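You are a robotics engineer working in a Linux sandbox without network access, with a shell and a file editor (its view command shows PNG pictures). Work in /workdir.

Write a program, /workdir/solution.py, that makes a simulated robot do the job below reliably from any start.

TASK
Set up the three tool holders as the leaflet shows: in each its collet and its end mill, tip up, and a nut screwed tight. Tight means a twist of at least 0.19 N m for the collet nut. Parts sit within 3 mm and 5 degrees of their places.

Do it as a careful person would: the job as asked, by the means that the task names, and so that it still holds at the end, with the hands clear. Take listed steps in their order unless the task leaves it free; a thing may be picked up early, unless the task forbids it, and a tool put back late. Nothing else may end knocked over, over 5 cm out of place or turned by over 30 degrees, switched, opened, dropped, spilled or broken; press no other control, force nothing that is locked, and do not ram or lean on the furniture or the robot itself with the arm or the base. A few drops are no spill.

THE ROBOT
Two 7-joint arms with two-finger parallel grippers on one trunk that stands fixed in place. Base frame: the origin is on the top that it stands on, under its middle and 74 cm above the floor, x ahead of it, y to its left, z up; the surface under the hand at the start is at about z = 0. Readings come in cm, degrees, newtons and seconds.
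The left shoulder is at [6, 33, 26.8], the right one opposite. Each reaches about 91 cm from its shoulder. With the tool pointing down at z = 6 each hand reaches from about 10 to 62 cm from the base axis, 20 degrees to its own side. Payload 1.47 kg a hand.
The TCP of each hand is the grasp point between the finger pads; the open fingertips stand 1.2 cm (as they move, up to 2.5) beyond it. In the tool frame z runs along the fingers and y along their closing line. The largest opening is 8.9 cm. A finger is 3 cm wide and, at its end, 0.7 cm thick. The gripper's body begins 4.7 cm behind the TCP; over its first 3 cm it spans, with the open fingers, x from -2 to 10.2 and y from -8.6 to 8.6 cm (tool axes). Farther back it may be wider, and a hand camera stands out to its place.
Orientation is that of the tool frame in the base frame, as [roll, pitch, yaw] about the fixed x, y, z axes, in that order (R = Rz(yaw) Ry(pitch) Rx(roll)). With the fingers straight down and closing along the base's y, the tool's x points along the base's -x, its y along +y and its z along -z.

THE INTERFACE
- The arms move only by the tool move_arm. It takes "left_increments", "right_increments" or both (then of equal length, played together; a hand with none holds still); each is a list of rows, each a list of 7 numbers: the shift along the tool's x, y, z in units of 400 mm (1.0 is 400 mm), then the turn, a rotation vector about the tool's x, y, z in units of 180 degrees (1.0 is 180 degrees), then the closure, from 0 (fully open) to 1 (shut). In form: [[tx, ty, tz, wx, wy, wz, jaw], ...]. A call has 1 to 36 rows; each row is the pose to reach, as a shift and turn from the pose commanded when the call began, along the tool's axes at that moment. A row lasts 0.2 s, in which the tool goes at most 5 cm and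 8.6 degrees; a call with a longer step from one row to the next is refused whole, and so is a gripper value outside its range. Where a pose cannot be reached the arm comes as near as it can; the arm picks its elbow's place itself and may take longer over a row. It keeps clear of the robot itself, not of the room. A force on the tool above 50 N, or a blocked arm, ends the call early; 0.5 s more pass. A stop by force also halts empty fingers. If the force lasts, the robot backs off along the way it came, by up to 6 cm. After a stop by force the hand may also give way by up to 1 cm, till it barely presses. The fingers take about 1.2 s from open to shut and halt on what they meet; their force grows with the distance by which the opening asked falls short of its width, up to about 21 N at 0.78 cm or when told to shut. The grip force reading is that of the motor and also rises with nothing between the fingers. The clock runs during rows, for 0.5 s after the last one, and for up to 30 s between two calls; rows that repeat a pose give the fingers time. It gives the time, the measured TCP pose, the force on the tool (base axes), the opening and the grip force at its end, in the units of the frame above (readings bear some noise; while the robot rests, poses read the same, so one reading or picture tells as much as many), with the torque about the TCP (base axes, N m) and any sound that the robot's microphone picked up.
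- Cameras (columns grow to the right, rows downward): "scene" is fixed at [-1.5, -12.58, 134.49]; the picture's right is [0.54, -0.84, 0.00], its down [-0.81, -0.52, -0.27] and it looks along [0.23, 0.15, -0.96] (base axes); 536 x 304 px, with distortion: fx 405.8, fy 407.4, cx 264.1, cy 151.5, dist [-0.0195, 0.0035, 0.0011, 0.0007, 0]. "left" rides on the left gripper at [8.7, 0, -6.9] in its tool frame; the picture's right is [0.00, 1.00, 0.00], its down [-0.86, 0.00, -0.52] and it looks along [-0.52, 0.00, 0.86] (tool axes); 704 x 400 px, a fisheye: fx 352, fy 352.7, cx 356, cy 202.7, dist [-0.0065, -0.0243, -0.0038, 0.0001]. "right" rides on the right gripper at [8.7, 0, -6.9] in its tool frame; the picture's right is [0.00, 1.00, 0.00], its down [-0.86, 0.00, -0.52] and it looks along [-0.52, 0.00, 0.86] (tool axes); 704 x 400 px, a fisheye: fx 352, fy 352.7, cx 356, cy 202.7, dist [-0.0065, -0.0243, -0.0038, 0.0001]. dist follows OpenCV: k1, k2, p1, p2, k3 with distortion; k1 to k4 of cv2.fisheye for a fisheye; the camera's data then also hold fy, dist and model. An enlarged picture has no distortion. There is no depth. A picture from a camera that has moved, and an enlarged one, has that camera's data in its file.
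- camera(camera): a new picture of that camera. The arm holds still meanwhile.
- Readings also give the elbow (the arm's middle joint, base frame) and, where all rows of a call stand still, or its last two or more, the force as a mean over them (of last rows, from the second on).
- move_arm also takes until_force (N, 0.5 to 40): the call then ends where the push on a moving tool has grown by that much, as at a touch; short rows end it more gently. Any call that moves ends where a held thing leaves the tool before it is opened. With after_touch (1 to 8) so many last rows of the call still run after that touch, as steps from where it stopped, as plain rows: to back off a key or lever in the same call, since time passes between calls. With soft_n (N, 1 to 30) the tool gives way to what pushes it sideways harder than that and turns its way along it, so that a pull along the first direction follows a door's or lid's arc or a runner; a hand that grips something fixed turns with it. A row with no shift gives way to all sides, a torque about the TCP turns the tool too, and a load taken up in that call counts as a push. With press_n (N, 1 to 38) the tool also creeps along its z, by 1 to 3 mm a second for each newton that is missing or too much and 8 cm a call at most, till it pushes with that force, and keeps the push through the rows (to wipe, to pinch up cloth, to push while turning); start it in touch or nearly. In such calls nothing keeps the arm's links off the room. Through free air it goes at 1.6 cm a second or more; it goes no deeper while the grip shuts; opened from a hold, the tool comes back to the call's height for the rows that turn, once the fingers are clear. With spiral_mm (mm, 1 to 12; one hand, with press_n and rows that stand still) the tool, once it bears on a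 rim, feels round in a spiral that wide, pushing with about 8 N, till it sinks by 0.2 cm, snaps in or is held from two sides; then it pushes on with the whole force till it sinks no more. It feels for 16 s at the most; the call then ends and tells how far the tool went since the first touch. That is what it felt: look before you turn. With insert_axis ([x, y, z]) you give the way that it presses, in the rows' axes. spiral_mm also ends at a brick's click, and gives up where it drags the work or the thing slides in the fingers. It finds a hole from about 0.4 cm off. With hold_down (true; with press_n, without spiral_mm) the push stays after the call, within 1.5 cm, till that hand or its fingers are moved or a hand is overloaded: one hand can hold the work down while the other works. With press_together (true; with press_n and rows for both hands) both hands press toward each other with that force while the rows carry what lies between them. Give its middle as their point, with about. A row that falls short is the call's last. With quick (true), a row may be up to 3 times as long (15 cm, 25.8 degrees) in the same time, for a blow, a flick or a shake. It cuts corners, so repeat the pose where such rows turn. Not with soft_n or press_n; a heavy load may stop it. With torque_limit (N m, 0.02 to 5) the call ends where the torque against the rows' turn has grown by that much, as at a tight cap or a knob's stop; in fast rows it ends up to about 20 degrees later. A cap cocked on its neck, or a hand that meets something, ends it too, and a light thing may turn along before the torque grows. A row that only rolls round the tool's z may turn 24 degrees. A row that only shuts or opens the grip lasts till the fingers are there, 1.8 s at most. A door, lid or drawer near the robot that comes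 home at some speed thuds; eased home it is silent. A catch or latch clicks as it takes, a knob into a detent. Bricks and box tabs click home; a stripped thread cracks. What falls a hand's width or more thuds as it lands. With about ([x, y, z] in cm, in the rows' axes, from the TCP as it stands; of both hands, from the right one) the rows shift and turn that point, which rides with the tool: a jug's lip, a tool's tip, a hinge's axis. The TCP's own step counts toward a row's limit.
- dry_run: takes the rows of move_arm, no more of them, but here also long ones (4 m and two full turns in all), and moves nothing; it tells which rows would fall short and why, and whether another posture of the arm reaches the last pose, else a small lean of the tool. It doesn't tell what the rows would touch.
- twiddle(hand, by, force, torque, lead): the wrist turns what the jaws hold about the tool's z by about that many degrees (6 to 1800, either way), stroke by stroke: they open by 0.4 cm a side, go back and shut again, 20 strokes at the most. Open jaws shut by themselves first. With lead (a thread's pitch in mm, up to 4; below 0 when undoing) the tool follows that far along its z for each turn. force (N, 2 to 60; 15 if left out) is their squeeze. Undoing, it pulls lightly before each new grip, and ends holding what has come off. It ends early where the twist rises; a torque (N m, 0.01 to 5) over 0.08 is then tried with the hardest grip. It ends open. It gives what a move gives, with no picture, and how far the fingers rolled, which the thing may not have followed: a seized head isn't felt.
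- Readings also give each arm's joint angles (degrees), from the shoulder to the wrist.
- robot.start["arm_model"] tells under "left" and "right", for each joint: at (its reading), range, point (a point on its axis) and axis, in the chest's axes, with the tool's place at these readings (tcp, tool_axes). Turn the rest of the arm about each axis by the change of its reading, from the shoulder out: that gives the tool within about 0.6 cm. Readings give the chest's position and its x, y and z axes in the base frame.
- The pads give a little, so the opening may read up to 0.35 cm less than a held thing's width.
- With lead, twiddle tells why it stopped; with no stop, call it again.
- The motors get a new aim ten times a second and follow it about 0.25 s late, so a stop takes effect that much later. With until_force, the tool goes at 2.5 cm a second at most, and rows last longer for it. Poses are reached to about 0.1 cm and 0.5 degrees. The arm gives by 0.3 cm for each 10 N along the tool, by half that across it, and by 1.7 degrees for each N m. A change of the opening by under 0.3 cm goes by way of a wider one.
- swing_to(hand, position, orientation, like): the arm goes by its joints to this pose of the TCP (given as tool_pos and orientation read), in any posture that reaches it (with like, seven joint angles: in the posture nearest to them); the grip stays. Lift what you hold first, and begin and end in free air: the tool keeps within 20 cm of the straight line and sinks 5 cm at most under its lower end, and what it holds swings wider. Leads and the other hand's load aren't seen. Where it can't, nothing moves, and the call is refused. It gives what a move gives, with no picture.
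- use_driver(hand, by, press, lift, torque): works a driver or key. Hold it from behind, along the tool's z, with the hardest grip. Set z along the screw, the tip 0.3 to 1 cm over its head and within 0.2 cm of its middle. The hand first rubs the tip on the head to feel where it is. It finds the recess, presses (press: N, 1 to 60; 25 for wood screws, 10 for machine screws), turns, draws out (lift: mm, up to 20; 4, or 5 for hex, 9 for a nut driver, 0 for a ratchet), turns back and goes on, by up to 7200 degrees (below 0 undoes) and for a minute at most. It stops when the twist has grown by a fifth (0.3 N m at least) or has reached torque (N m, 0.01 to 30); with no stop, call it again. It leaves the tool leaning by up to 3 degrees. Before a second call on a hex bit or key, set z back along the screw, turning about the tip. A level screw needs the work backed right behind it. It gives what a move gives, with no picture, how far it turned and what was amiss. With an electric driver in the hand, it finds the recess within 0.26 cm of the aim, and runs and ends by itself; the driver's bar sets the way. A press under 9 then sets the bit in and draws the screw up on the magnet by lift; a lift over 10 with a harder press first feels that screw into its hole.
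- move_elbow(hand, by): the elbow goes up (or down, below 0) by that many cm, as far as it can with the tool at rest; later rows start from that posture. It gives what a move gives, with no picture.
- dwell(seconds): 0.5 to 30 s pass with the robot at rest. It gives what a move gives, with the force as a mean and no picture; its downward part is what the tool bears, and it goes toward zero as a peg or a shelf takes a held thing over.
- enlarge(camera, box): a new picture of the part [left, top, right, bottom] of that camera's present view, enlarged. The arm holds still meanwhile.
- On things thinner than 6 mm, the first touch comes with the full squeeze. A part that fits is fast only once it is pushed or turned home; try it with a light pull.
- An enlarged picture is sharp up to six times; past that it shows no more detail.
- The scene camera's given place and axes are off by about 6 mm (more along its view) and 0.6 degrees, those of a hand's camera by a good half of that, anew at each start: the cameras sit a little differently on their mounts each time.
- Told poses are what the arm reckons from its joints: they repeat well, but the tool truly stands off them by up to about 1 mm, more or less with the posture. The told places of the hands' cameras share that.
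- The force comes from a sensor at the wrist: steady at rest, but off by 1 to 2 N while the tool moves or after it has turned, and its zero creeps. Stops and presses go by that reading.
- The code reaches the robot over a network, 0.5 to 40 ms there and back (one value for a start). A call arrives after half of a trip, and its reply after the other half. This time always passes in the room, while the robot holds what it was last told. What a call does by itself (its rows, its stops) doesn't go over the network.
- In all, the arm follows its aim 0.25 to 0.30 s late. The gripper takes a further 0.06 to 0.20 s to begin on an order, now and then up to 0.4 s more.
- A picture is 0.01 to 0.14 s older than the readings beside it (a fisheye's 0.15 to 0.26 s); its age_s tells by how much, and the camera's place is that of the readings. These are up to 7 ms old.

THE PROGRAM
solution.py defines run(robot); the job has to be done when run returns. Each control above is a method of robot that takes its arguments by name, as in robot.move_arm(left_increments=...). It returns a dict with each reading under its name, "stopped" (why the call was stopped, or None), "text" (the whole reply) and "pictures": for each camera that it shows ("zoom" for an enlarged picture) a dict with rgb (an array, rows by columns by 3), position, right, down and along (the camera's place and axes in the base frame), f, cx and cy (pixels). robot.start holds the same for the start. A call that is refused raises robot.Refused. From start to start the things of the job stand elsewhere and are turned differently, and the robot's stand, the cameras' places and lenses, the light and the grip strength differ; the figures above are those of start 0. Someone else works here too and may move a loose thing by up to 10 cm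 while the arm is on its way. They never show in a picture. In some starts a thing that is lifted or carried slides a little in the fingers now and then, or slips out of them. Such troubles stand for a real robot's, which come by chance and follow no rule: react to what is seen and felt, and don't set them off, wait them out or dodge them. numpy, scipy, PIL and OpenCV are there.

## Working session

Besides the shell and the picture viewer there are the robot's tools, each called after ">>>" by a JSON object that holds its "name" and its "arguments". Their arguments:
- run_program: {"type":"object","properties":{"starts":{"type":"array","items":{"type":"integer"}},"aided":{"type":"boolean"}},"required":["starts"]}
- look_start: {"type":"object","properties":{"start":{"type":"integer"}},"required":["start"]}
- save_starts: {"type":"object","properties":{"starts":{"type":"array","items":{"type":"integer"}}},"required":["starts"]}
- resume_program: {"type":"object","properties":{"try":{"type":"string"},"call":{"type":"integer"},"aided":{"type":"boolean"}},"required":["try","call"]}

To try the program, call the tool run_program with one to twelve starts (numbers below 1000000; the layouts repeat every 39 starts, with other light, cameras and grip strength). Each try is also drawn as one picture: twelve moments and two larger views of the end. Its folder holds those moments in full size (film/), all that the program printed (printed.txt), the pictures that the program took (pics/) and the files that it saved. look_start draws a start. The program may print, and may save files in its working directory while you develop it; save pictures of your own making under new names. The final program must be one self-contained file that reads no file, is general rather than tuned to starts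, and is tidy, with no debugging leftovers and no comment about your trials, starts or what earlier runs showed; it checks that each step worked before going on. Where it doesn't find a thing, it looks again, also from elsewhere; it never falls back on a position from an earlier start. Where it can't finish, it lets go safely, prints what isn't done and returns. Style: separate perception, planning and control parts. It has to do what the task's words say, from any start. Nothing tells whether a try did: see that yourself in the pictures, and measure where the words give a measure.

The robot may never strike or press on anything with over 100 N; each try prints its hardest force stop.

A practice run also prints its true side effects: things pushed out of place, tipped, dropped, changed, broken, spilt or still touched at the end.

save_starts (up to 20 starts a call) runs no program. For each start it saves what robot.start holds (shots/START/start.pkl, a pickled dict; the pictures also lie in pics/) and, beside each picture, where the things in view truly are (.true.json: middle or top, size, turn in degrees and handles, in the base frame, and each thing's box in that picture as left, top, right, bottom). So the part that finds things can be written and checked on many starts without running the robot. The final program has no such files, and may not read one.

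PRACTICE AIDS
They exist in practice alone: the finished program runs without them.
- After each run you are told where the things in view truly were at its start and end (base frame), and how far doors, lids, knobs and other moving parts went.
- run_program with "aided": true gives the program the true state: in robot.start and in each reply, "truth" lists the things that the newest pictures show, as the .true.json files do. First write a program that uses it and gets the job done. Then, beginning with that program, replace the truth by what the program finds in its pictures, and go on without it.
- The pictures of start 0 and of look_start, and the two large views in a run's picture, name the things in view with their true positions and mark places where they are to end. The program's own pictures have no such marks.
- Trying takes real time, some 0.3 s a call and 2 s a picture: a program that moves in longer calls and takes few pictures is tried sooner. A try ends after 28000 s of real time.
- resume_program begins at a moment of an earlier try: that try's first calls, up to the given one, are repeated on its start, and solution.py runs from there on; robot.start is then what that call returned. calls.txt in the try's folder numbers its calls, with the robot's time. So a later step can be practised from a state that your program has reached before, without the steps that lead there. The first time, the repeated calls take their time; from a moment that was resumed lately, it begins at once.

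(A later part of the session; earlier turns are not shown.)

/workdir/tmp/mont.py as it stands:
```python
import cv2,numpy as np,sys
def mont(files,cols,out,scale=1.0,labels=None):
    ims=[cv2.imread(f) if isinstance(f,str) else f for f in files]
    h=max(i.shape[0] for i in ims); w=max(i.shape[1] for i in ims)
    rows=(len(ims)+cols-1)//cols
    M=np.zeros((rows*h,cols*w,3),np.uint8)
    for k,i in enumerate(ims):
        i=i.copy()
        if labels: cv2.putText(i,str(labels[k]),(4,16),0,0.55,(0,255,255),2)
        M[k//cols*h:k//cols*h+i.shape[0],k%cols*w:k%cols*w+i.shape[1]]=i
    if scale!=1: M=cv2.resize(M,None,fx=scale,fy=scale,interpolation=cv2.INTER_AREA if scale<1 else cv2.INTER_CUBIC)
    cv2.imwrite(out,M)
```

```bash
cd /workdir && cat src/f_arm.py src/g_plan.py
```

```text
# ======================================================================================
# Planning: the arms and what they must keep clear of
# ======================================================================================

def hand_points(width):
    """Points on the outside of the gripper and its camera, in the tool frame."""
    tip, half, points = fingertip(width), width / 2, []
    for side in (-1, 1):
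        points += [(x, side * (half + y), tip - z)
                   for x in (-1.6, -0.5, 0.5, 1.6) for y in (0, 0.7) for z in (0, 1.3, 2.6, 4)]
        points += [(x, side * (half + 1.35), tip - z) for x in (-0.9, 0.9) for z in (0.7, 2, 3.3)]
        points += [(x, side * (half + y), tip - z) for x in (-1.3, 0, 1.3) for y, z in ((2.1, 4.2), (3.4, 5.4))]
        points += [(0, side * min(8.6, half + 5), z) for z in (-4.5, -6.5)]
        points += [(x * k, side * y, z) for x, z in ((2.3, -4.7), (3.0, -8), (3.5, -11), (3.8, -15))
                   for k, y in ((-1, 1.7), (-0.9, 5), (0, 5.3), (0.9, 5), (1, 1.7))]
        points += [(x, side * 1.4, z) for x, z in ((9.0, -6.0), (10, -7.3), (10.9, -8.6), (7.1, -7.2), (8.9, -9.9),
                                                   (5.3, -9.6))]
        points += [(x, side * 2.0, z) for x, z in ((-5.8, -7.4), (-3.8, -7.4), (-5.8, -12))]
    return np.array(points)


def segment_distance(points, a, b):
    """Distance from points (n, m, 3) to the segments a-b, each (3) or (n, 3)."""
    a, along = np.atleast_2d(a)[:, None], np.atleast_2d(b - a)[:, None]
    share = np.clip(((points - a) * along).sum(-1) / (along ** 2).sum(-1), 0, 1)
    return np.linalg.norm(points - a - share[..., None] * along, axis=-1)


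MAST = [(np.array([5.5, 0, 9.5]), np.array([-8.0, 0, 9.5]), 3.2),
        (np.array([-1.0, 0, 0]), np.array([-1.0, 0, 4.0]), 5.0),
        (np.array([-1.5, 0, 11.0]), np.array([-16.5, 0, 74.0]), 3.0)]
SHELF_FRONT, SHELF_UNDERSIDE = 27.0, 66.0


class Room:
    """Everything that one arm must keep clear of, other than the bench top."""

    def __init__(self, solids, backdrop, capsules):
        self.solids, self.backdrop, self.capsules = list(solids), backdrop, list(capsules) + MAST

    def distance(self, points):
        """Distance from points (n, m, 3) to the nearest obstacle; far ones are left out."""
        nearest = np.maximum(SHELF_FRONT - points[..., 0], SHELF_UNDERSIDE - points[..., 2])
        nearest = np.minimum(nearest, self.backdrop.distance(points))
        low, high = points.min((0, 1)), points.max((0, 1))
        for solid in self.solids:
            reach = math.hypot(*solid.half) + solid.radius + 8.0
            if low[2] < solid.top + 8 and ((low - reach < solid.centre) & (solid.centre < high + reach))[:2].all():
                nearest = np.minimum(nearest, solid.distance(points))
        for a, b, radius in self.capsules:
            if ((low - radius - 8 < np.maximum(a, b)) & (np.minimum(a, b) < high + radius + 8)).all():
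                nearest = np.minimum(nearest, segment_distance(points, a, b) - radius)
        return nearest

    def clearance(self, p, R, points):
        """Least clearance of tool-frame points at each pose. The bench top is well known, so it counts less."""
        placed = points @ R.transpose(0, 2, 1) + p[:, None]
        return np.minimum(self.distance(placed), 4 * placed[..., 2]).min(1)


class Arm:
    """Kinematics and bulk of one arm; joint angles come in radians, as rows of arrays (n, 7)."""

    EASY = np.radians([0, -10, 0, 130, 0, 70, 0])

    def __init__(self, start, side):
        model = start["arm_model"][side]
        chest = Pose(np.array(start["chest position"], float), np.array(start["chest axes"], float).T)
        self.zero, self.limits = np.radians(model["at"]), np.radians(model["range"])
        self.points, self.axes = chest.apply(model["point"]), unit(np.array(model["axis"]) @ chest.R.T)
        self.tool = chest * Pose(np.array(model["tcp"]), rotation(np.array(model["tool_axes"]).T))
        self.shoulder = self.points[0]

    def forward(self, q):
        """Tool positions and rotations, and each joint's point and axis."""
        q = np.atleast_2d(q)
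        R, t, points, axes = np.broadcast_to(np.eye(3), (len(q), 3, 3)), np.zeros((len(q), 3)), [], []
        for i in range(7):
            points.append(R @ self.points[i] + t)
            axes.append(R @ self.axes[i])
            cross, angle = np.cross(np.eye(3), self.axes[i]), (q[:, i] - self.zero[i])[:, None, None]
            R = R @ (np.eye(3) + np.sin(angle) * cross + (1 - np.cos(angle)) * (cross @ cross))
            t = points[-1] - R @ self.points[i]
        return R @ self.tool.p + t, R @ self.tool.R, np.stack(points, 1), np.stack(axes, 1)

    def pose(self, q):
        p, R, _, _ = self.forward(q)
        return Pose(p[0], R[0])

    def solve(self, p, R, q, steps, keep_in_range=False):
        """Least-motion steps from q toward tool poses, as the robot takes them. Returns q and what is missing."""
        q = np.array(np.atleast_2d(q))
        for _ in range(steps):
            now, turned, points, axes = self.forward(q)
            miss = np.c_[(p - now) / 30, Rotation.from_matrix(R @ turned.transpose(0, 2, 1)).as_rotvec()]
            slopes = np.concatenate([np.cross(axes, now[:, None] - points) / 30, axes], 2)
            normal = slopes.transpose(0, 2, 1) @ slopes + 1e-4 * np.eye(6)
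            change = (slopes @ np.linalg.solve(normal, miss[..., None]))[..., 0]
            q += change * np.minimum(1, 0.4 / (np.abs(change).max(1, keepdims=True) + 1e-9))
            if keep_in_range:
                q[:, 6] = (q[:, 6] + math.pi) % (2 * math.pi) - math.pi
                q = np.clip(q, *self.limits.T)
        return q, 30 * np.linalg.norm(miss, axis=1)

    def postures(self, p, R):
        """Postures that reach the tool poses, with the elbow swung various ways; and the pose that each is for."""
        wrist = p - 25 * R[..., 2] - self.shoulder
        facing = np.sign(self.axes[0, 2]) * np.arctan2(wrist[:, 1], wrist[:, 0])
        swivels = np.radians([0, 35, -35, 70, -70])
        which = np.repeat(np.arange(len(p)), len(swivels))
        q = np.tile(self.EASY, (len(which), 1))
        q[:, 2] = -np.tile(swivels, len(p))
        q[:, 0], q[:, 1] = facing[which] - q[:, 2], q[:, 1] - np.abs(q[:, 2]) / 4
        _, turned, _, axes = self.forward(q)
        left = (R[which] @ turned.transpose(0, 2, 1))
        q[:, 6] = (Rotation.from_matrix(left).as_rotvec() * axes[:, 6]).sum(1)
        q, miss = self.solve(p[which], R[which], q, 18, keep_in_range=True)
        return q[miss < 0.03], which[miss < 0.03]

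    def slack(self, q):
        """Degrees left to the nearest joint limit."""
        return np.degrees(np.minimum(q - self.limits[:, 0], self.limits[:, 1] - q).min(-1))

    def strain(self, q):
        """How awkward each posture is."""
        return ((q - self.EASY) ** 2 * [0.1, 0.2, 0.4, 0.1, 0.4, 0.2, 0.03]).sum(-1) + 4 / (np.abs(self.slack(q)) + 1)

    def capsules(self, q):
        """Column, shoulder, upper arm, forearm, wrist, knuckle and hand, as (one end, other end, radius)."""
        p, R, points, axes = self.forward(q)
        foot, knuckle = points[:, 0] * [1, 1, 0], p - 24.7 * R[..., 2]
        return [(foot, points[:, 0], 5.3), (points[:, 1] - 6 * axes[:, 1], points[:, 1] + 6 * axes[:, 1], 5.0),
                (points[:, 1], points[:, 3], 6.5), (points[:, 3], points[:, 4], 6.0),
                (points[:, 5] - 4 * axes[:, 5], points[:, 5] + 4 * axes[:, 5], 4.8),
                (knuckle, p - 15 * R[..., 2], 4.3), (p - 15 * R[..., 2], p - 4 * R[..., 2], 10.5)]

    def bulk(self, q):
        """The capsules of one posture."""
        return [(a[0], b[0], radius) for a, b, radius in self.capsules(q)]

    def clearance(self, q, room, tool_points):
        """Least clearance of the links from the room, and of the hand and wrist from the arm's own root."""
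        p, R, _, _ = self.forward(q)
        capsules, least = self.capsules(q), np.full(len(p), np.inf)
        hand = tool_points @ R.transpose(0, 2, 1) + p[:, None]
        bodies = [(a[:, None] + (b - a)[:, None] * np.linspace(0, 1, count)[:, None], radius)
                  for (a, b, radius), count in zip(capsules[2:6], (5, 7, 3, 4))]
        for points, radius in bodies:
            least = np.minimum(least, np.minimum(room.distance(points), points[..., 2]).min(1) - radius)
        for points, radius in bodies[2:] + [(hand, 0.0)]:
            for a, b, thickness in capsules[:3]:
                least = np.minimum(least, segment_distance(points, a, b).min(1) - thickness - radius)
        return least


class Pathfinder:
    """Finds postures and ways for one arm in a room, with the hand and its load given as tool-frame points."""

    def __init__(self, arm, room, bulk):
        self.arm, self.room, self.bulk = arm, room, bulk

    def clearance(self, q):
        p, R, _, _ = self.arm.forward(q)
        return np.minimum(self.room.clearance(p, R, self.bulk), self.arm.clearance(q, self.room, self.bulk))

    def posture(self, poses):
        """The easiest clear posture for any of the poses, which come in order of preference; or None."""
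        q, which = self.arm.postures(*stacked(poses))
        if not len(q):
            return None
        clearance = self.clearance(q)
        cost = self.arm.strain(q) + 0.05 * which + 1 / np.clip(clearance, 0.1, 4)
        cost[(clearance < 0.8) | (self.arm.slack(q) < 3)] = np.inf
        return q[cost.argmin()] if np.isfinite(cost.min()) else None

    def is_clear(self, a, b, margins):
        """Whether the joints can go straight from a to b. Near its ends the way may be as tight as they are."""
        share = np.linspace(0, 1, int(np.degrees(np.abs(b - a).max()) / 3) + 4)
        q = a + share[:, None] * (b - a)
        p = self.arm.forward(q)[0]
        needed = np.minimum(2.0, np.minimum(margins[0] + 0.1 * np.linalg.norm(p - p[0], axis=1),
                                            margins[1] + 0.1 * np.linalg.norm(p - p[-1], axis=1)) - 0.4)
        sag = min(p[0, 2], p[-1, 2]) - p[:, 2].min()
        stray = segment_distance(p[None], p[0], p[-1] + 1e-6).max()
        return sag < 3.5 and stray < 15 and bool((self.clearance(q) > needed).all())

    def route(self, start, goal):
        """Postures to swing through, one after the other, from start to goal; or None."""
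        margins = self.clearance(np.array([start, goal]))
        if self.is_clear(start, goal, margins):
            return [goal]
        chance = np.random.default_rng(0)
        share = chance.uniform(-0.1, 1.1, (500, 1)) + chance.normal(0, 0.25, (500, 7))
        stops = start + share * (goal - start) + chance.normal(0, 0.25, (500, 7)) * chance.uniform(0, 1.5, (500, 1))
        stops = stops[self.arm.slack(stops) > 5]
        stops = stops[self.clearance(stops) > 2.0]
        stops = stops[np.argsort(np.linalg.norm(stops - start, axis=1) + np.linalg.norm(stops - goal, axis=1))][:60]
        first, last = [], []
        for stop in stops:
            out, home = self.is_clear(start, stop, (margins[0], 9)), self.is_clear(stop, goal, (9, margins[1]))
            if out and home:
                return [stop, goal]
            first += [stop] * out
            last += [stop] * home
        for a, b in itertools.product(first[:8], last[:8]):
            if self.is_clear(a, b, (9, 9)):
                return [a, b, goal]
        return None


# ======================================================================================
# Planning: how to hold a part, and how to come at a place with it
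# ======================================================================================

TILTS = (0, 10, -10, 20, -20, 30, -30, 45, -45, 60, -60, 75, -75, -90)
FREE_LENGTHS = {"collet": (2.2, 1.7), "end mill": (4.7, 3.4), "nut": (0.75, 0.4)}
LOOSE_FREE_LENGTHS = {"collet": (1.0, 0.45), "end mill": (3.4, 2.2), "nut": (0.4, 0.15, -0.7)}
LOOK_HEIGHT = 6.0


@dataclass(frozen=True)
class Grip:
    """A way to hold a part: its pose in the tool frame, and the opening for coming and going."""
    held: Pose
    opening: float
    cost: float


@dataclass(frozen=True)
class Visit:
    """The tool's pose at a place of work, and the posture from which it comes straight down to it."""
    work: Pose
    q: np.ndarray
    cost: float


@dataclass(frozen=True)
class Move:
    """How a part gets from where it is into its holder or, if a place is given, to that place on the way."""
    grip: Grip
    pick: Visit
    put: Visit
    place: Pose
    cost: float


def free_length(kind, held):
    """How far a held part's foot stands out beyond the fingers."""
    tip = fingertip(2 * kind.shape.radius)
    return held.inverse().apply([[x, 0, z] for x in (-1.6, 1.6) for z in (tip, tip - 4)])[:, 2].min()


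def centred(held):
    """The pose that a part takes once the fingers have shut on it: midway between the pads and flat against them."""
    return carried(held, held, Pose.along(held.p * [1, 0, 1], held.axis * [1, 0, 1]))


def release_height(kind, held):
    """How far above the block a part's foot is let go: where it comes to rest, unless the fingers cannot follow."""
    return NUT_ON_THREAD if kind is NUT else max(kind.seat, kind.mouth - free_length(kind, held) + 0.25)


def grips(kind, free_lengths, before, after, most_tilt=90):
    """The sound ways to hold a part that leans by these angles before and after, the best first.

    The tool may be tilted against the part about its closing line.
    """
    width, found = 2 * kind.shape.radius, []
    tip, barrel = fingertip(width), np.arange(*kind.barrel, 0.05)[:, None] * UP
    for tilt, (rank, free) in itertools.product([t for t in TILTS if abs(t) <= most_tilt], enumerate(free_lengths)):
        R, lean = pointing_down(0, tilt), math.sin(math.radians(tilt))
        off_upright = np.abs(np.minimum([before, after], 180 - np.array([before, after])) - abs(tilt))
        for aside in (0.0, 0.6, -0.6) if abs(tilt) < 25 else np.sign(tilt) * np.array([-0.8, -0.4, 0.0, 0.3, 0.7, 1.1]):
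            held = Pose(np.array([aside, 0, free + 1.6 * abs(lean)]) - tip * R[:, 2], R).inverse()
            x, _, z = held.apply(barrel).T
            inside = np.minimum(1.5 - np.abs(x), np.minimum(tip - z, z - tip + 3.5))
            touch = 0.05 * (inside > 0.05).sum()
            if touch >= 0.75 and inside.max() > 0.3:
                cost = (off_upright / 50 + (off_upright / 70) ** 2).sum() + 0.7 * rank + max(0.0, 1.3 - touch) + max(0.0, 0.8 - inside.max()) \
                    + 0.5 * abs(aside) * (abs(tilt) < 25)
                found += [Grip(held, width + 1.6, cost), Grip(held, width + 0.8, cost + 0.8)]
    return sorted(found, key=lambda grip: grip.cost)


def load_points(kind, held):
    """Points on the outside of the hand and of the part that it holds."""
    shape = kind.shape
    part = np.concatenate([circle(shape.radius, z, 8) for z in np.linspace(0, shape.height, 4)])
    return np.concatenate([hand_points(2 * shape.radius), held.apply(part)])


def plan_visit(arm, room, kind, grip, place, rise, in_front=(), tried=()):
    """The best way to bring the hand down on a part that is, or is to be, at the place; or None.

    The tool rises from there by the two lengths in rise, the needed and the wanted one. It keeps away from the
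    tool poses that were tried.
    """
    frame = Pose.along(place.p, place.axis)
    tools = [frame * Pose.level(np.zeros(3), spin) * grip.held.inverse() for spin in range(0, 360, 15)]
    p, R = stacked(tools)
    bulk = np.concatenate([hand_points(grip.opening), hand_points(2 * kind.shape.radius)])
    room_left = room.clearance(p, R, bulk)
    usable = np.flatnonzero((room_left > 0.3) & (np.abs(R[:, 2, 1]) < 0.35) & (R[:, 2, 2] < 0.1))
    if not len(usable):
        return None
    cost = 0.5 / np.clip(room_left, 0.1, 2.5) + 2 * np.abs(R[:, 2, 1]) + (1 + R[:, 2, 2])
    for k in usable:
        eye, rim = (tools[k] * CAMERA_MOUNT).p + LOOK_HEIGHT * UP, place.apply(circle(kind.shape.radius, 1.5, 8))
        cost[k] += 2 * sum(body.hides(at.inverse().apply(rim), at.inverse().apply(eye)).mean() for body, at in in_front)
        cost[k] += 3 * sum(np.linalg.norm(tools[k].change_to(other)[3:]) < 0.5 for other in tried)
    q, which = arm.postures(p[usable], R[usable])
    which = usable[which]
    cost, worst, best = cost[which], np.zeros(len(q)), None
    for height in np.linspace(0, rise[1], math.ceil(rise[1] / 2.5) + 1):
        if not len(q):
            break
        q, miss = arm.solve(p[which] + height * UP, R[which], q, 3)
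        clearance = arm.clearance(q, room, bulk)
        sound = (miss < 0.05) & (arm.slack(q) > 2.5) & (clearance > 0.4)
        if height:
            sound &= room.clearance(p[which] + height * UP, R[which], bulk) > 0.3
        worst = np.maximum(worst, arm.strain(q) + 1 / np.clip(clearance, 0.1, 4))
        q, which, cost, worst = q[sound], which[sound], cost[sound], worst[sound]
        if len(q) and height >= rise[0]:
            total = cost + worst + 0.08 * (rise[1] - height)
            if best is None or total.min() < best.cost:
                best = Visit(tools[which[total.argmin()]], q[total.argmin()], float(total.min()))
    return best


def free_places(bench, room, shoulder, near):
    """Places on bare bench with room all round, where a hand can come straight down; the nearest first."""
    bare = cv2.erode(bench.bare.astype(np.uint8), disc(6)) > 0
    points = PLAN[::6, ::6][bare[::6, ::6]]
    reach = np.linalg.norm((points - shoulder)[:, :2], axis=1)
    points = points[(reach > 22) & (reach < 52) & (points[:, 0] > 10)]
    if len(points):
        space = np.minimum(room.distance(points[None])[0] - 1, room.distance(points[None] + 8 * UP)[0] - 4)
        cost = np.linalg.norm(points - near, axis=1) / 10 + 6 / np.clip(space, 0.1, 6)
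        points = points[np.argsort(cost)][space[np.argsort(cost)] > 2.5]
    places = []
    for point in points:
        if len(places) < 3 and all(np.linalg.norm(point - other) > 6 for other in places):
            places.append(point)
    return places


class MovePlanner:
    """Plans how one arm brings one part toward the holder of a size. Tool poses that were tried are avoided."""

    def __init__(self, bench, arm, capsules, part, size, tried):
        self.bench, self.arm, self.part, self.kind, self.size, self.tried = bench, arm, part, part.kind, size, tried
        self.at_part = Room(bench.solids(part), bench.backdrop, capsules)
        self.at_holder = Room(bench.solids(part, size), bench.backdrop, capsules)
        self.top = max(bench.stack_top(size) for size in SIZES) + 2.0

    def pick(self, grip):
        rise = max(self.top - self.part.pose.p[2], LOOK_HEIGHT + 2)
        return plan_visit(self.arm, self.at_part, self.kind, grip, self.part.pose, (LOOK_HEIGHT + 1, rise),
                          [(BLOCK, self.bench.block)], self.tried)

    def put(self, grip, place=None):
        if place:
            return plan_visit(self.arm, self.at_part, self.kind, grip, place, (LOOK_HEIGHT, self.top))
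        place = self.bench.holders[self.size].shifted(release_height(self.kind, grip.held) * UP)
        rise = self.bench.stack_top(self.size) + 1.5 - place.p[2], self.top + 1.0 - place.p[2]
        return plan_visit(self.arm, self.at_holder, self.kind, grip, place, rise, tried=self.tried)

    def transfer(self, options, places, bound):
        """The best move with one of the grips to the first of the places that it suits, if it costs less than bound."""
        best = None
        for grip in options:
            if grip.cost + 1.8 > bound:
                break
            pick = self.pick(grip)
            for place in places if pick and grip.cost + pick.cost + 0.8 < bound else ():
                put = self.put(grip, place)
                if put and grip.cost + pick.cost + put.cost < bound:
                    best = Move(grip, pick, put, place, grip.cost + pick.cost + put.cost)
                    bound = best.cost
                    break
        return best

    def best(self):
        """Straight into the holder; or, where that is awkward, first upright or else lying on a free place."""
        kind, tilt, sort = self.kind, self.part.pose.tilt, self.kind.sort
        options = grips(kind, FREE_LENGTHS[sort], tilt, 0, 90 if sort == "end mill" else 45)
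        best = self.transfer(options, [None], 10.0) if tilt < 135 else None
        if best and best.cost < 6.0:
            return best
        spots = free_places(self.bench, self.at_part, self.arm.shoulder, self.part.middle)
        if sort != "end mill" and tilt < 135:
            places = [Pose(spot) for spot in spots]
            best = self.transfer(grips(kind, LOOSE_FREE_LENGTHS[sort], tilt, 0), places, best.cost - 1.5 if best else 9.0) or best
        if best is None:
            axes = [heading(bearing(spot - self.arm.shoulder) + by) for spot in spots for by in (90, -90)]
            places = [Pose.along(spot + kind.shape.radius * UP - axis * kind.shape.height / 2, axis)
                      for spot, axis in zip(np.repeat(spots, 2, axis=0), axes)]
            best = self.transfer(grips(kind, LOOSE_FREE_LENGTHS[sort], tilt, 90), places, 10.0)
        return best


def gaze(x, y, yaw):
    """The tool pose whose camera looks down from high above this point."""
    R = pointing_down(yaw, -10)
    return Pose(np.array([x, y, 38.0]) - R @ CAMERA_MOUNT.p, R)


def stations(arm):
    """Three ranks of poses to look at the bench from: the usual ones, then those for a closer search."""
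    side = np.sign(arm.shoulder[1])
    return ([gaze(30, side * y, side * 90) for y in (-6, 8, 22, 36)],
            [gaze(x, side * y, side * 90) for x, ys in ((18, (16, 4, -8)), (43, (-6, 8, 22, 36))) for y in ys],
            [gaze(x, side * y, -side * 90) for x, ys in ((24, (46, 30, 14)), (40, (14, 30, 46))) for y in ys])
```

```bash
cd /workdir && cat src/h_hand.py src/i_crew.py
```

```text
# ======================================================================================
# Control: one hand
# ======================================================================================

class Trouble(Exception):
    """A step did not work out; the text says what was seen or felt."""


class Stuck(Exception):
    """The job cannot be finished."""


GENTLE = 6.0         # newtons at which a guarded move ends
TIGHT_TORQUE = 0.3   # newton metres, safely above the 0.19 that count as tight


class Hand:
    """Moves one arm, works its fingers and takes pictures with its camera."""

    def __init__(self, robot, side):
        self.robot, self.side = robot, side
        self.arm = Arm(robot.start, side)
        self.lens = Lens(robot.start["pictures"][side])
        self.mount_error = np.zeros(6)
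        self.closure = 1 - robot.start[side + "_gripper_width"] / FULL_OPENING
        self.at_rest = True
        self.kind = self.held = None   # what it holds, and its pose in the tool frame
        self._read(robot.start)

    def _read(self, reply):
        def reading(name):
            return np.array(reply[f"{self.side}_{name}"], float)
        self.pose = Pose(reading("tool_pos"), Rotation.from_euler("xyz", reading("orientation"), True).as_matrix())
        self.q = np.radians(reading("joint angles"))
        self.width, self.force = float(reading("gripper_width")), reading("force")
        self.stopped = reply.get("stopped")
        if not self.stopped and "out of reach" in reply.get("text", ""):
            self.stopped = "the pose is out of reach"

    def _play(self, rows, **guards):
        rows = [[*map(float, row), min(1.0, max(0.0, self.closure))] for row in rows]
        self._read(self.robot.move_arm(**{self.side + "_increments": rows}, **guards))

    def slide(self, target, step=3.5, rest=0, **guards):
        """Goes straight to the pose by step cm a row. Returns why it stopped short, or None."""
        while True:
            start, change = self.pose, self.pose.change_to(target)
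            needed = max(1, math.ceil(np.linalg.norm(change[:3]) / step), math.ceil(np.linalg.norm(change[3:]) / 0.13))
            count = min(needed, 36 - rest)
            shares = [k / needed for k in range(1, count + 1)] + [count / needed] * rest
            self._play([share * np.r_[change[:3] / 40, change[3:] / math.pi] for share in shares], **guards)
            self.at_rest = rest >= 3 and not self.stopped
            if self.stopped:
                return self.stopped
            self.pose = start.nudged(change * shares[-1])
            if count == needed:
                return None

    def swing(self, q):
        """Goes by the joints to this posture. Returns why it did not get there, or None."""
        goal = self.arm.pose(q)
        try:
            self._read(self.robot.swing_to(hand=self.side, position=goal.p.tolist(), like=np.degrees(q).tolist(),
                                           orientation=Rotation.from_matrix(goal.R).as_euler("xyz", True).tolist()))
        except self.robot.Refused as refusal:
            return str(refusal)
        self.at_rest = False
        return self.stopped

    def set_opening(self, width):
        self.closure, pose = 1 - width / FULL_OPENING, self.pose
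        self._play([np.zeros(6)])
        self.pose = pose

    def bulk(self):
        return load_points(self.kind, self.held) if self.kind else hand_points(self.width)

    def grips(self, kind):
        """Whether the fingers stand as they do on such a part."""
        return abs(self.width - 2 * kind.shape.radius + 0.08) < 0.3

    def screw(self, degrees, torque):
        """Turns a nut on along its thread. Returns whether it came to the torque."""
        self._read(self.robot.twiddle(hand=self.side, by=degrees, lead=THREAD_PITCH_MM, torque=torque))
        self.closure, self.at_rest = 1 - self.width / FULL_OPENING, False
        return "torque asked for" in (self.stopped or "")

    def feel_in(self):
        """Feels round in a spiral for the hole under what the hand holds, and pushes it in."""
        self._play([np.zeros(6)] * 3, press_n=8, spiral_mm=4, insert_axis=(-self.pose.R[2]).tolist())
        self.at_rest = False

    def settle(self):
        """Pictures lag behind the readings, so the arm rests before one is taken."""
        if not self.at_rest:
            self._read(self.robot.dwell(seconds=0.6))
            self.at_rest = True

    def _view(self, picture):
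        view = View(picture, self.mount_error, self.width)
        self.pose = view.tool
        return view

    def look(self):
        self.settle()
        return self._view(self.robot.camera(camera=self.side)["pictures"][self.side])

    def zoom(self, point, radius):
        """An enlarged picture of what lies within radius of the point."""
        self.settle()
        local = (self.pose * CAMERA_MOUNT).nudged(self.mount_error).inverse().apply(point)
        half = np.clip(self.lens.f[0] * math.asin(min(0.9, radius / np.linalg.norm(local))), 30, self.lens.size[1] / 2)
        middle = np.clip(self.lens.pixels(local), half, self.lens.size - half)
        box = [int(round(v)) for v in np.r_[middle - half, middle + half]]
        return self._view(self.robot.enlarge(camera=self.side, box=box)["pictures"]["zoom"])


# ======================================================================================
# Control: getting about, and looking for things
# ======================================================================================

class Crew:
    """Takes the two hands about the bench. One works while the other waits at its own side."""

    def __init__(self, robot):
        self.hands = [Hand(robot, side) for side in ("left", "right")]
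        self.bench = Bench([hand.arm.shoulder * [1, 1, 0] for hand in self.hands])
        empty = Room([], Backdrop(), [])
        self.waiting = {hand: Pathfinder(hand.arm, empty, hand.bulk()).posture([stations(hand.arm)[0][-1]])
                        for hand in self.hands}

    def other(self, hand):
        return self.hands[1 - self.hands.index(hand)]

    def nearest_first(self, point):
        return sorted(self.hands, key=lambda hand: np.linalg.norm(point - hand.arm.shoulder))

    def other_arm(self, hand):
        """The bulk of the other arm where it waits."""
        other = self.other(hand)
        return other.arm.bulk(self.waiting[other])

    def room(self, hand, *but):
        return Room(self.bench.solids(*but), self.bench.backdrop, self.other_arm(hand))

    def _swing(self, hand, goal):
        other = self.other(hand)
        room = Room(self.bench.solids(), self.bench.backdrop, other.arm.bulk(other.q))
        for _ in range(3):
            route = Pathfinder(hand.arm, room, hand.bulk()).route(hand.q, goal)
            why = next(filter(None, (hand.swing(q) for q in route)), None) if route else "no clear way is found"
            if why is None:
                return
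            if hand.kind and not hand.grips(hand.kind):
                break
            hand.slide(hand.pose.shifted(np.clip(32 - hand.pose.p[2], 0, 5) * UP), until_force=GENTLE)
        raise Trouble(f"the {hand.side} hand does not get there: {why}")

    def send_aside(self, hand):
        if np.abs(hand.q - self.waiting[hand]).max() > 0.2:
            self._swing(hand, self.waiting[hand])

    def travel(self, hand, q):
        self.send_aside(self.other(hand))
        self._swing(hand, q)

    def go(self, hand, poses):
        """Takes the hand to the first of the poses that suits it. Returns whether it got there."""
        q = Pathfinder(hand.arm, self.room(hand), hand.bulk()).posture(poses)
        if q is None:
            return False
        try:
            self.travel(hand, q)
        except Trouble:
            return False
        return True


class Scout:
    """Keeps the knowledge of the bench up to date with the hands' cameras."""

    def __init__(self, crew):
        self.crew, self.bench, self.calibrated = crew, crew.bench, set()

    def survey(self):
        """Looks over the whole bench and finds the block, the holders and the boards anew."""
        bench, wides = self.bench, []
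        for rank in range(3):
            for hand in self.crew.hands[::-1]:
                wides += [hand.look() for pose in stations(hand.arm)[rank] if self.crew.go(hand, [pose])]
            block = find_block(wides) if wides else None
            if block:
                bench.block, (bench.collet_board, bench.mill_board) = block, find_boards(wides)
                bench.bare[:] = False
                for wide in wides:
                    bench.note_bare(wide)
                bench.find_backdrop()
                if self.find_holders():
                    return
        raise Trouble("the setting block with its holders is not found")

    def find_holders(self):
        """Measures the holders and tells their sizes by their rings. Returns whether all three were found."""
        bench = self.bench
        for hand in self.crew.hands:
            side = np.sign(hand.arm.shoulder[1])
            if not self.crew.go(hand, [gaze(bench.block.p[0], bench.block.p[1] - 5 * side, 90 * side)]):
                continue
            holders, misfits = [], []
            for site in bench.block.apply(HOLDER_SITES):
                view = hand.zoom(site + 3 * UP, 6.5)
                pose, score = locate([view], HOLDER, Pose(site), 1.6, 0.1, [])
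                if score > FAIR_MATCH * 0.7:
                    holders.append(Pose(pose.p + (view.camera.p - pose.p) * (BLOCK_TOP - pose.p[2]) / (view.camera.p[2] - pose.p[2])))
                    misfits.append(holder_size(view, pose, []))
            if len(holders) == 3:
                sizes = min(itertools.permutations(SIZES), key=lambda sizes: sum(m[s] for m, s in zip(misfits, sizes)))
                bench.holders = dict(zip(sizes, holders))
                bench.block = block_from_holders(holders, bench.block)
                return True
        return False

    def calibrate(self, hand):
        """Finds how a hand's camera sits on its mount, by looking at an empty holder with the hand turned three ways."""
        side = np.sign(hand.arm.shoulder[1])
        for size in sorted(SIZES, key=lambda size: np.linalg.norm(self.bench.holders[size].p - [30, 10 * side, 0])):
            holder, views, seen = self.bench.holders[size], [], []
            for yaw in side * np.array([150, 45, -60]):
                if self.crew.go(hand, [Pose(holder.at(15.0), pointing_down(yaw + by)) for by in (0, -20, 20)]):
                    view = hand.zoom(holder.at(3), 5.5)
                    pose, score = locate([view], HOLDER, holder, 1.4, 1.0, [])
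                    if score > FAIR_MATCH:
                        views.append(view)
                        seen.append(pose)
            if len(views) == 3:
                hand.mount_error, self.bench.holders[size] = calibrate(views, seen)
                return
        raise Trouble(f"the {hand.side} camera cannot be calibrated")

    def review(self, hand, kinds):
        """Takes a wide picture and looks closely at whatever in it is not yet known and may be one of the kinds."""
        bench, wide = self.bench, hand.look()
        bench.note_bare(wide)

        def is_near(point):
            return np.linalg.norm((point - wide.camera.p)[:2]) < 0.62 * (wide.camera.p - point)[2] + 3 \
                and wide.shows(point[None], [(BLOCK, bench.block)], 25)[0]

        for size in SIZES if bench.mill_board else ():
            site = bench.mill_board.apply(SOCKET_SITES[size])
            if MILLS[size] in kinds and not bench.loose(MILLS[size]) and is_near(site + 3 * UP):
                view = hand.zoom(site + 3 * UP, 5.5)
                part = locate_loose(view, Part(MILLS[size], Pose(site), 0.0, True), 1.5, BOARD_TOP, bench.in_front())
                if part.match > FAIR_MATCH and has_mill(view, size, part.pose.shifted(SOCKET_HEIGHT * UP)):
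                    bench.note(part)
                elif part.match > FAIR_MATCH:
                    bench.out_of_socket.add(MILLS[size])
        kinds = [kind for kind in dict.fromkeys(kinds) if kind.sort != "end mill"
                 or (not bench.loose(kind) and (kind in bench.out_of_socket or not bench.mill_board))]
        looked_at = []
        while kinds:
            spots = [(point, floor) for sure, point, floor in bench.spots(wide) if sure > 0.3 and is_near(point)
                     and all(np.linalg.norm(point - other) > 2.0 for other in looked_at)]
            if not spots or len(looked_at) > 6:
                return
            point, floor = spots[0]
            looked_at.append(point)
            part = recognise(wide, hand.zoom(point, 5.5), point, floor, kinds, bench.in_front())
            if part.match > FAIR_MATCH and stands_out(wide, part.shape, part.pose, np.zeros((1, 3)))[0] > 0.3:
                bench.note(part)

    def search(self, kinds, enough, ranks):
        """Goes from station to station till enough() holds. Returns whether it does."""
        for rank, hand in itertools.product(ranks, self.crew.hands):
            for pose in stations(hand.arm)[rank]:
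                if enough():
                    return True
                if self.crew.go(hand, [pose]):
                    self.review(hand, kinds)
        return enough()

    def confirm(self, hand, part, reach):
        """Measures a part afresh from where the hand is, and notes it."""
        bench = self.bench
        bench.forget(part)
        view = hand.zoom(part.middle, max(part.shape.radius, part.shape.height / 2) + reach + 1.0)
        seen = locate_loose(view, part, reach, bench.floor(part.middle), bench.in_front())
        if seen.match < FAIR_MATCH or (seen.in_socket and not has_mill(view, part.kind.size, seen.pose.shifted(SOCKET_HEIGHT * UP))):
            raise Trouble(f"the {part.kind.name} is not where it was")
        if seen.kind.sort == "collet":
            seen = replace(seen, kind=which_collet([view], seen.pose, bench.in_front()))
        bench.note(seen)
        if seen.kind is not part.kind:
            raise Trouble(f"this is the {seen.kind.name}, not the {part.kind.name}")
        return seen

    def sight_holder(self, hand, size, reach):
        """Measures a holder afresh, past whatever the hand holds, and notes it. Returns the picture."""
        bench = self.bench
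        view = hand.zoom(bench.holders[size].at(4), 5.0 + reach)
        in_front = bench.in_front(size) + bench.stack(size)[1:] + ([(hand.kind.shape, view.tool * hand.held)] if hand.kind else [])
        pose, score = locate([view], HOLDER, bench.holders[size], reach, 0.1, in_front)
        if score < FAIR_MATCH:
            raise Trouble(f"the {size} holder is not where it was")
        bench.holders[size] = Pose(pose.p)
        return view
```

```bash
cd /workdir && cat src/j_job.py tmp/dbg.py tmp/lib.py
```

```text
# ======================================================================================
# Control: the job
# ======================================================================================

class Job:
    """Follows the leaflet: all collets, then all end mills, then the nuts."""

    def __init__(self, robot):
        self.crew = Crew(robot)
        self.bench, self.scout = self.crew.bench, Scout(self.crew)
        self.tight = set()

    def run(self):
        self.scout.survey()
        for hand in self.crew.hands:
            self.scout.calibrate(hand)
        self.scout.search(self.wanted(), self.all_found, [0])
        for kinds in (COLLETS, MILLS):
            for size in SIZES:
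                self.fit(kinds[size], size)
        for size in SIZES:
            self.fit(NUT, size)
            self.tighten(size)

    def wanted(self):
        """The kinds of the parts that are not yet fitted, one entry for each part."""
        return [kind for size in SIZES for kind in (COLLETS[size], MILLS[size], NUT) if kind not in self.bench.fitted[size]]

    def all_found(self):
        wanted = self.wanted()
        return all(len(self.bench.loose(kind)) >= wanted.count(kind) for kind in wanted)

    def find(self, kind):
        """The loose parts of this kind; the bench is searched if none is known."""
        def found():
            return self.bench.loose(kind)
        if not self.scout.search(self.wanted(), found, [0]):
            self.scout.survey()
            if not self.scout.search(self.wanted(), found, [0, 1, 2]):
                raise Stuck(f"the {kind.name} is not found")
        return found()

    def plan(self, kind, size, tried):
        """A part of this kind, the hand for it and the move."""
        parts = sorted(self.find(kind), key=lambda part: part.pose.tilt - min(
            np.linalg.norm(part.middle - base) for base in self.bench.bases))
        for part in parts:
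            for hand in self.crew.nearest_first(part.middle):
                move = MovePlanner(self.bench, hand.arm, self.crew.other_arm(hand), part, size, tried).best()
                if move:
                    return part, hand, move
        raise Stuck(f"no way is found to take the {kind.name} to its holder")

    def fit(self, kind, size):
        """Gets a part into the holder of this size, whatever detours that takes."""
        tried = []
        for _ in range(10):
            part, hand, move = self.plan(kind, size, tried)
            try:
                part = self.pick(hand, part, move, tried)
                if move.place is None:
                    return self.insert(hand, size, move, tried)
                self.set_down(hand, move.put.q, move.place, move.grip.opening)
            except Trouble as trouble:
                print(f"{kind.name}: {trouble}")
                self.recover(hand, part, move)
        raise Stuck(f"the {kind.name} does not go into its holder")

    def recover(self, hand, part, move):
        """Leaves the hand empty and up, and looks at what lies round it."""
        try:
            if hand.kind and hand.grips(hand.kind):
                self.rise(hand)
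                self.set_down(hand, move.pick.q, part.pose, move.grip.opening)
        except Trouble as trouble:
            print(f"{part.kind.name}: {trouble}")
        hand.kind = None
        hand.set_opening(max(hand.width, move.grip.opening))
        self.rise(hand)
        self.scout.review(hand, self.wanted())

    def rise(self, hand):
        """Takes the hand straight up till it and its load are above everything."""
        lowest = hand.pose.apply(hand.bulk())[:, 2].min()
        by = max(self.bench.stack_top(size) for size in SIZES) + 1.5 - lowest
        if by > 0.5:
            hand.slide(hand.pose.shifted(by * UP), step=2.5)

    def check_hold(self, hand):
        if not hand.grips(hand.kind):
            raise Trouble("it has slipped out of the fingers")

    def pick(self, hand, part, move, tried):
        """Takes a part up. Returns it as it last lay."""
        planned, grip = part.pose, move.grip
        self.crew.travel(hand, move.pick.q)
        hover = hand.pose
        hand.set_opening(grip.opening)
        part = self.scout.confirm(hand, part, 1.5)
        self.scout.review(hand, self.wanted())
        for height in (LOOK_HEIGHT, 0.0):
            work = carried(move.pick.work, planned, part.pose)
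            if self.crew.room(hand, part).clearance(*stacked([work]), hand_points(grip.opening))[0] < 0.1:
                raise Trouble("it lies otherwise than planned for")
            if height:
                why = hand.slide(work.shifted(height * UP), step=2.0, rest=3)
                part = part if why else self.scout.confirm(hand, part, 0.5)
            else:
                along_pads = unit(UP - work.R[:, 1] * work.R[2, 1])
                why = hand.slide(work.shifted(4.5 * along_pads)) or hand.slide(work, step=0.6, until_force=GENTLE)
            if why:
                tried.append(move.pick.work)
                raise Trouble(f"the hand does not get down to it: {why}")
        hand.set_opening(0.0)
        self.bench.forget(part)
        if not hand.grips(part.kind):
            raise Trouble(f"the fingers stand at {hand.width:.1f} cm")
        hand.kind, hand.held = part.kind, centred(work.inverse() * part.pose)
        why = hand.slide(work.shifted(3.0 * UP), step=0.6, until_force=2 * GENTLE) \
            or hand.slide(work.shifted((hover.p - work.p)[2] * UP), step=2.0)
        self.check_hold(hand)
        if why:
            raise Trouble(f"it does not come up: {why}")
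        return part

    def sight_load(self, hand):
        """Measures how the part sits in the fingers."""
        self.check_hold(hand)
        kind = hand.kind
        view = hand.zoom((hand.pose * hand.held).at(min(2.5, kind.shape.height / 2)), 4.2)
        held, score = locate_held(view, kind, hand.held)
        if score > FAIR_MATCH:
            hand.held = held

    def bring(self, hand, foot, **how):
        """Moves the held part straight to this pose. Returns why it stopped short, or None."""
        why = hand.slide(carried(hand.pose, hand.pose * hand.held, foot), **how)
        self.check_hold(hand)
        return why

    def let_go(self, hand, opening):
        hand.set_opening(opening)
        hand.kind = None

    def set_down(self, hand, q, place, opening):
        """Puts the held part down at a place on the bench, coming from the posture q above it."""
        kind = hand.kind
        self.crew.travel(hand, q)
        self.sight_load(hand)
        self.bring(hand, place.shifted(3.5 * UP), step=2.0, rest=3)
        self.sight_load(hand)
        self.bring(hand, place.shifted(3.2 * UP))
        self.bring(hand, place.shifted(-0.4 * UP), step=0.3, until_force=GENTLE / 2)
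        self.bench.note(Part(kind, hand.pose * hand.held, FAIR_MATCH, kind.sort == "end mill" and place.tilt < 10))
        self.let_go(hand, opening)
        self.rise(hand)

    def insert(self, hand, size, move, tried):
        """Puts the held part into the holder of this size, lets go of it and checks that it sits."""
        kind, bench = hand.kind, self.bench
        self.crew.travel(hand, move.put.q)
        self.sight_load(hand)
        self.scout.sight_holder(hand, size, 1.2)
        heights = [bench.stack_top(size) - BLOCK_TOP + 1.0] + [kind.mouth + 1.0] * (kind is NUT)
        for attempt in range(4):
            for height in heights:
                why = self.bring(hand, bench.holders[size].shifted(height * UP), step=0.8, rest=3, until_force=GENTLE)
                if why:
                    tried.append(move.put.work)
                    raise Trouble(f"it does not get to the holder: {why}")
                self.sight_load(hand)
                self.scout.sight_holder(hand, size, 0.3)
                self.bring(hand, bench.holders[size].shifted(height * UP))
            heights = heights[-1:]
            holder, release = bench.holders[size], release_height(kind, hand.held)
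            if release > kind.mouth - 0.45:
                raise Trouble("too little of it stands out of the fingers")
            beyond = 0.3 if release in (kind.seat, NUT_ON_THREAD) else 0.0
            self.bring(hand, holder.shifted((release - beyond) * UP), step=0.3, until_force=GENTLE)
            if attempt >= 1 and (hand.pose * hand.held).p[2] - holder.p[2] > release + 0.28:
                hand.feel_in()
                self.check_hold(hand)
            if (hand.pose * hand.held).p[2] - holder.p[2] < release + 0.28:
                break
        else:
            tried.append(move.put.work)
            raise Trouble("it is blocked at the holder's mouth")
        self.let_go(hand, move.grip.opening)
        hand.slide(hand.pose.shifted(max(LOOK_HEIGHT, bench.stack_top(size) - hand.pose.p[2] + 3) * UP), step=1.5, rest=3)
        self.check_seat(self.scout.sight_holder(hand, size, 0.3), kind, size)
        bench.fitted[size].append(kind)
        self.rise(hand)

    def check_seat(self, view, kind, size):
        holder = self.bench.holders[size]
        if kind.sort == "end mill":
            if not has_mill(view, size, holder.shifted(kind.mouth * UP)):
                raise Trouble("it is not seen in the collet")
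            return
        pose, score = locate_fitted(view, kind, holder, self.bench.in_front())
        proud = pose.p[2] - holder.p[2] - (NUT_ON_THREAD if kind is NUT else kind.seat)
        if score < FAIR_MATCH:
            raise Trouble("it is not seen at the holder")
        if proud > 0.22 or pose.tilt > 4:
            self.bench.note(Part(kind, pose, score))
            raise Trouble(f"it sits {proud:.1f} cm too high and leans by {pose.tilt:.0f} degrees")

    def tighten(self, size):
        """Screws the nut on a holder down till it takes the torque, and checks its height."""
        bench, grip = self.bench, replace(grips(NUT, [0.75], 0, 0)[0], opening=7.4)
        plans = []
        for hand in self.crew.nearest_first(bench.holders[size].p):
            visit = plan_visit(hand.arm, self.crew.room(hand, size), NUT, grip, bench.holders[size].shifted(NUT_ON_THREAD * UP),
                               (LOOK_HEIGHT + 1, LOOK_HEIGHT + 2))
            plans += [(visit.cost + np.linalg.norm(hand.pose.p - visit.work.p) / 60, hand.side, hand, visit)] if visit else []
        if not plans:
            raise Stuck(f"no hand has room to turn the nut on the {size} holder")
        _, _, hand, visit = min(plans)
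        self.crew.travel(hand, visit.q)
        hand.set_opening(grip.opening)
        for _ in range(3):
            height, at_torque = self.nut_height(hand, size), False
            for _ in range(6):
                place = bench.holders[size].shifted(max(height, NUT.seat + 0.1) * UP)
                work = carried(hand.pose, hand.pose * grip.held, place)
                why = hand.slide(work.shifted(max(0.0, (hand.pose.p - work.p)[2]) * UP)) or hand.slide(work, step=0.6, until_force=GENTLE)
                if why:
                    raise Stuck(f"the hand does not get down to the nut: {why}")
                at_torque = hand.screw(360, TIGHT_TORQUE)
                if hand.stopped:
                    break
                height -= THREAD_PITCH_MM / 10
            hand.set_opening(grip.opening)
            hand.slide(work.shifted((LOOK_HEIGHT + 1) * UP), step=1.5, rest=3)
            if at_torque and self.nut_height(hand, size) < NUT.seat + 0.15:
                self.tight.add(size)
                return self.rise(hand)
        raise Stuck(f"the nut on the {size} holder does not come tight")

    def nut_height(self, hand, size):
        view = self.scout.sight_holder(hand, size, 0.6)
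        holder = self.bench.holders[size]
        pose, score = locate_fitted(view, NUT, holder, self.bench.stack(size)[1:2])
        if score < FAIR_MATCH:
            raise Stuck(f"the nut is not seen on the {size} holder")
        return pose.p[2] - holder.p[2]

    def left_to_do(self):
        return [f"the {kind.name} is not in the {size} holder" for size in SIZES for kind in (COLLETS[size], MILLS[size], NUT)
                if kind not in self.bench.fitted[size]] + [f"the nut of the {size} holder is not tight" for size in SIZES if size not in self.tight]

    def withdraw(self):
        for hand in self.crew.hands:
            try:
                self.crew.send_aside(hand)
            except Trouble as trouble:
                print(trouble)


def run(robot):
    job = Job(robot)
    try:
        job.run()
    except (Trouble, Stuck) as trouble:
        print(f"Giving up: {trouble}")
    job.withdraw()
    print("Not done: " + "; ".join(job.left_to_do()) if job.left_to_do() else "All three holders are set up and tight.")


# ---------------- debugging harness (not part of the solution)
import pickle, time, traceback
np.set_printoptions(suppress=True,precision=2,linewidth=200)
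LOG=open('log.txt','w'); STATE={'t':0,'truth':[],'n':0,'tag':''}
_print=print
def log(*a): _print('%6.1f'%STATE['t'],*a,file=LOG,flush=True)
def print(*a): log('PRINT',*a); _print('%.0f'%STATE['t'],str(a[0])[:90])
SEEN={}
READ={}
def watch(rep):
    READ.update({k:v for k,v in rep.items() if k.endswith(('tool_pos','finger_force'))})
    for t in rep.get('truth') or []:
        if 'centre' not in t: continue
        c=np.array(t['centre']); old=SEEN.setdefault(t['name'],[])
        if any(np.linalg.norm(c-o)<.45 for o in old): continue
        if any(np.linalg.norm(c-READ[h+'_tool_pos'])<7 and READ[h+'_finger_force']>5 for h in('left','right')): continue
        if len(old)>=(3 if t['name']=='collet nut' else 1) and not(c[2]>12 and t.get('tilt',0)<1): log('TRUTH',t['name'],'now',c,'t',t.get('tilt'),'before',old[-3:])
        old.append(c)
class Spy:
    def __init__(s,r): s._r=r; s.start=r.start; s.Refused=r.Refused
    def __getattr__(s,n):
        def f(**k):
            rep=getattr(s._r,n)(**k); STATE['t']=rep.get('time_s',STATE['t']); STATE['rep']=rep
            if rep.get('truth'): STATE['truth']=rep['truth']
            watch(rep)
            extra=[l for l in rep.get('text','').split('\n') if l and not l.startswith(('left_','right_','left ','right ','chest','time_s','stopped: None'))]
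            if n not in('camera','enlarge') and (rep.get('stopped') or extra):
                h=k.get('hand') or ('left' if 'left_increments' in k else 'right')
                log('   ',n,h,rep[h+'_tool_pos'],'F',rep[h+'_force'],'w',rep[h+'_gripper_width'],str(rep.get('stopped'))[:110],[e[:160] for e in extra if not e.startswith('stopped')])
            return rep
        return f
_v=Hand._view
def _view(self,picture):
    STATE['n']+=1; name='v%03d'%STATE['n']
    cv2.imwrite(name+'.jpg',picture['rgb'][:,:,::-1],[1,97])
    pickle.dump({**{k:v for k,v in picture.items() if k!='rgb'},'width':self.width,'q':self.q,'he':self.mount_error,'side':self.side,'held':self.held and (self.held.p,self.held.R),'kind':self.kind and self.kind.name,'truth':STATE['truth']},open(name+'.pkl','wb'))
    return _v(self,picture)
Hand._view=_view
def near(p):
    T=[t for t in STATE['truth'] if 'centre' in t and t['name'].endswith(('collet','nut','mill'))]
    if not T: return ''
    t=min(T,key=lambda t:np.linalg.norm(p-t['centre'])); return '| true %s d=%s t%s'%(t['name'],p-t['centre'],t['tilt'])
def P(part): return '%s %s t%.1f m%.2f %s'%(part.kind.name,part.middle,part.pose.tilt,part.match,near(part.middle))
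def wrap(owner,name,show=None,enter=None):
    g=globals(); f=getattr(owner,name) if owner else g[name]
    def w(*a,**k):
        if enter: log(name,enter(*a))
        t=time.process_time(); r=f(*a,**k)
        if show: log('  ',name,'v%03d'%STATE['n'],'%.1fs'%(time.process_time()-t),show(r,*a))
        return r
    setattr(owner,name,w) if owner else g.__setitem__(name,w)
wrap(None,'recognise',lambda r,w,c,spot,*a:P(r)+' so%.2f spot%s'%(stands_out(w,r.shape,r.pose,np.zeros((1,3)))[0],spot))
wrap(None,'locate_loose',lambda r,*a:P(r))
_oe=on_edges
def on_edges(*a):
    r=_oe(*a); STATE['oe']=r.mean(); return r
wrap(None,'has_mill',lambda r,*a:'%s %.2f'%(r,STATE['oe']))
wrap(None,'locate_held',lambda r,v,k,e:'%s ax%s m%.2f change %s %s'%(r[0].p,r[0].axis,r[1],r[0].p-e.p,near((v.tool*r[0]).at(k.shape.height/2))))
wrap(None,'locate_fitted',lambda r,v,k,h,*a:'%s %s t%.1f m%.2f %s'%(k.name,r[0].p-h.p,r[0].tilt,r[1],near(r[0].at(k.shape.height/2))))
_loc=locate
def locate(views,shape,guess,*a):
    r=_loc(views,shape,guess,*a)
    if shape is HOLDER: log('   holder v%03d'%STATE['n'],r[0].p,'moved',r[0].p-guess.p,'m%.2f'%r[1])
    return r
wrap(None,'calibrate',lambda r,*a:'%s %s deg %s'%(r[0][:3],np.degrees(r[0][3:]),r[1].p))
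wrap(Scout,'survey',lambda r,s:'block %s %.0f boards %s holders %s'%(s.bench.block.p,s.bench.block.yaw,[b and (b.p,round(b.yaw)) for b in(s.bench.collet_board,s.bench.mill_board)],{k:v.p for k,v in s.bench.holders.items()}))
def M(r,*a):
    part,h,m=r; g=m.grip
    return '%s %s %s gt%.0f fr%.1f o%.1f c%.1f+%.1f+%.1f q%s q%s'%(h.side,P(part),'->%s t%.0f'%(m.place.p,m.place.tilt) if m.place else '',math.degrees(math.asin(np.clip(-g.held.axis[0],-1,1))),free_length(part.kind,g.held),g.opening,g.cost,m.pick.cost,m.put.cost,np.degrees(m.pick.q).round(),np.degrees(m.put.q).round())
wrap(Job,'plan',M)
wrap(Job,'fit',None,lambda s,k,z:k.name+' '+z)
wrap(Job,'tighten',None,lambda s,z:z)
for n in('insert','set_down','recover'): wrap(Job,n,None,lambda s,h,*a:'%s w%.2f'%(h.side,h.width))
wrap(Job,'let_go',None,lambda s,h,*a:'foot %s F%s'%((h.pose*h.held).p,h.force))
wrap(Hand,'feel_in',None,lambda h:'')
_run=run
def run(robot):
    watch(robot.start)
    try: _run(Spy(robot))
    except Exception: log(traceback.format_exc()); _print('CRASH',traceback.format_exc()[-150:])
    log('end')
import glob,sys,pickle,os
_src=''.join(open(f).read() for f in sorted(glob.glob('/workdir/src/*.py')))
open('/workdir/tmp/_all.py','w').write(_src)
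exec(compile(_src,'/workdir/tmp/_all.py','exec'))
sys.path.insert(0,'/workdir/tmp')
from cam import load,start
from mont import mont
def draw(view,items,flip=True):
    im=np.ascontiguousarray(view.rgb[:,:,::-1].clip(0,255).astype(np.uint8))
    for shape,pose in items:
        l,px,n=edge_samples(view,view.camera,shape,pose,0.12,[i for i in items if i[0] is not shape])
        if not len(l): continue
        o=edge_offsets(view,px,n,2)
        for p,k in zip(px,o): cv2.circle(im,(int(p[0]*16),int(p[1]*16)),20,(0,255,0) if abs(k)<1.2 else (0,0,255),-1,cv2.LINE_AA,4)
    return cv2.rotate(im,cv2.ROTATE_180) if flip else im
def grid(r,step):
    g=np.arange(-r,r+1e-6,step); return np.array([[x,y,0] for x in g for y in g])
from truth import truth
def vload(f,he=np.zeros(6)):
    p=load(f); v=View(p,he,p.get('width',p.get('read',{}).get('x'))); v.extra=p.get('extra'); v.name=f; return v
def wides(d): return [vload(f[:-4]) for f in sorted(glob.glob(d+'/w_*.pkl'))]
np.set_printoptions(suppress=True,precision=2,linewidth=200)
KINDS={k.name:k for k in [NUT,*COLLETS.values(),*MILLS.values()]}
def jload(f):
    p=pickle.load(open(f+'.pkl','rb')); p['rgb']=cv2.imread(f+'.jpg')[:,:,::-1].copy()
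    v=View(p,p['he'],p['width']); v.name=f; v.truth=p['truth']; v.kind=KINDS.get(p['kind']); v.held=p['held'] and Pose(*p['held']); v.q=p['q']; return v
def crop(im,v,pt,half,out=430):
    u=np.array(im.shape[1::-1])-1-v.project(pt); M=np.array([[out/2/half,0,out/2-u[0]*out/2/half],[0,out/2/half,out/2-u[1]*out/2/half]])
    return cv2.warpAffine(im,M,(out,out),flags=cv2.INTER_CUBIC)
```

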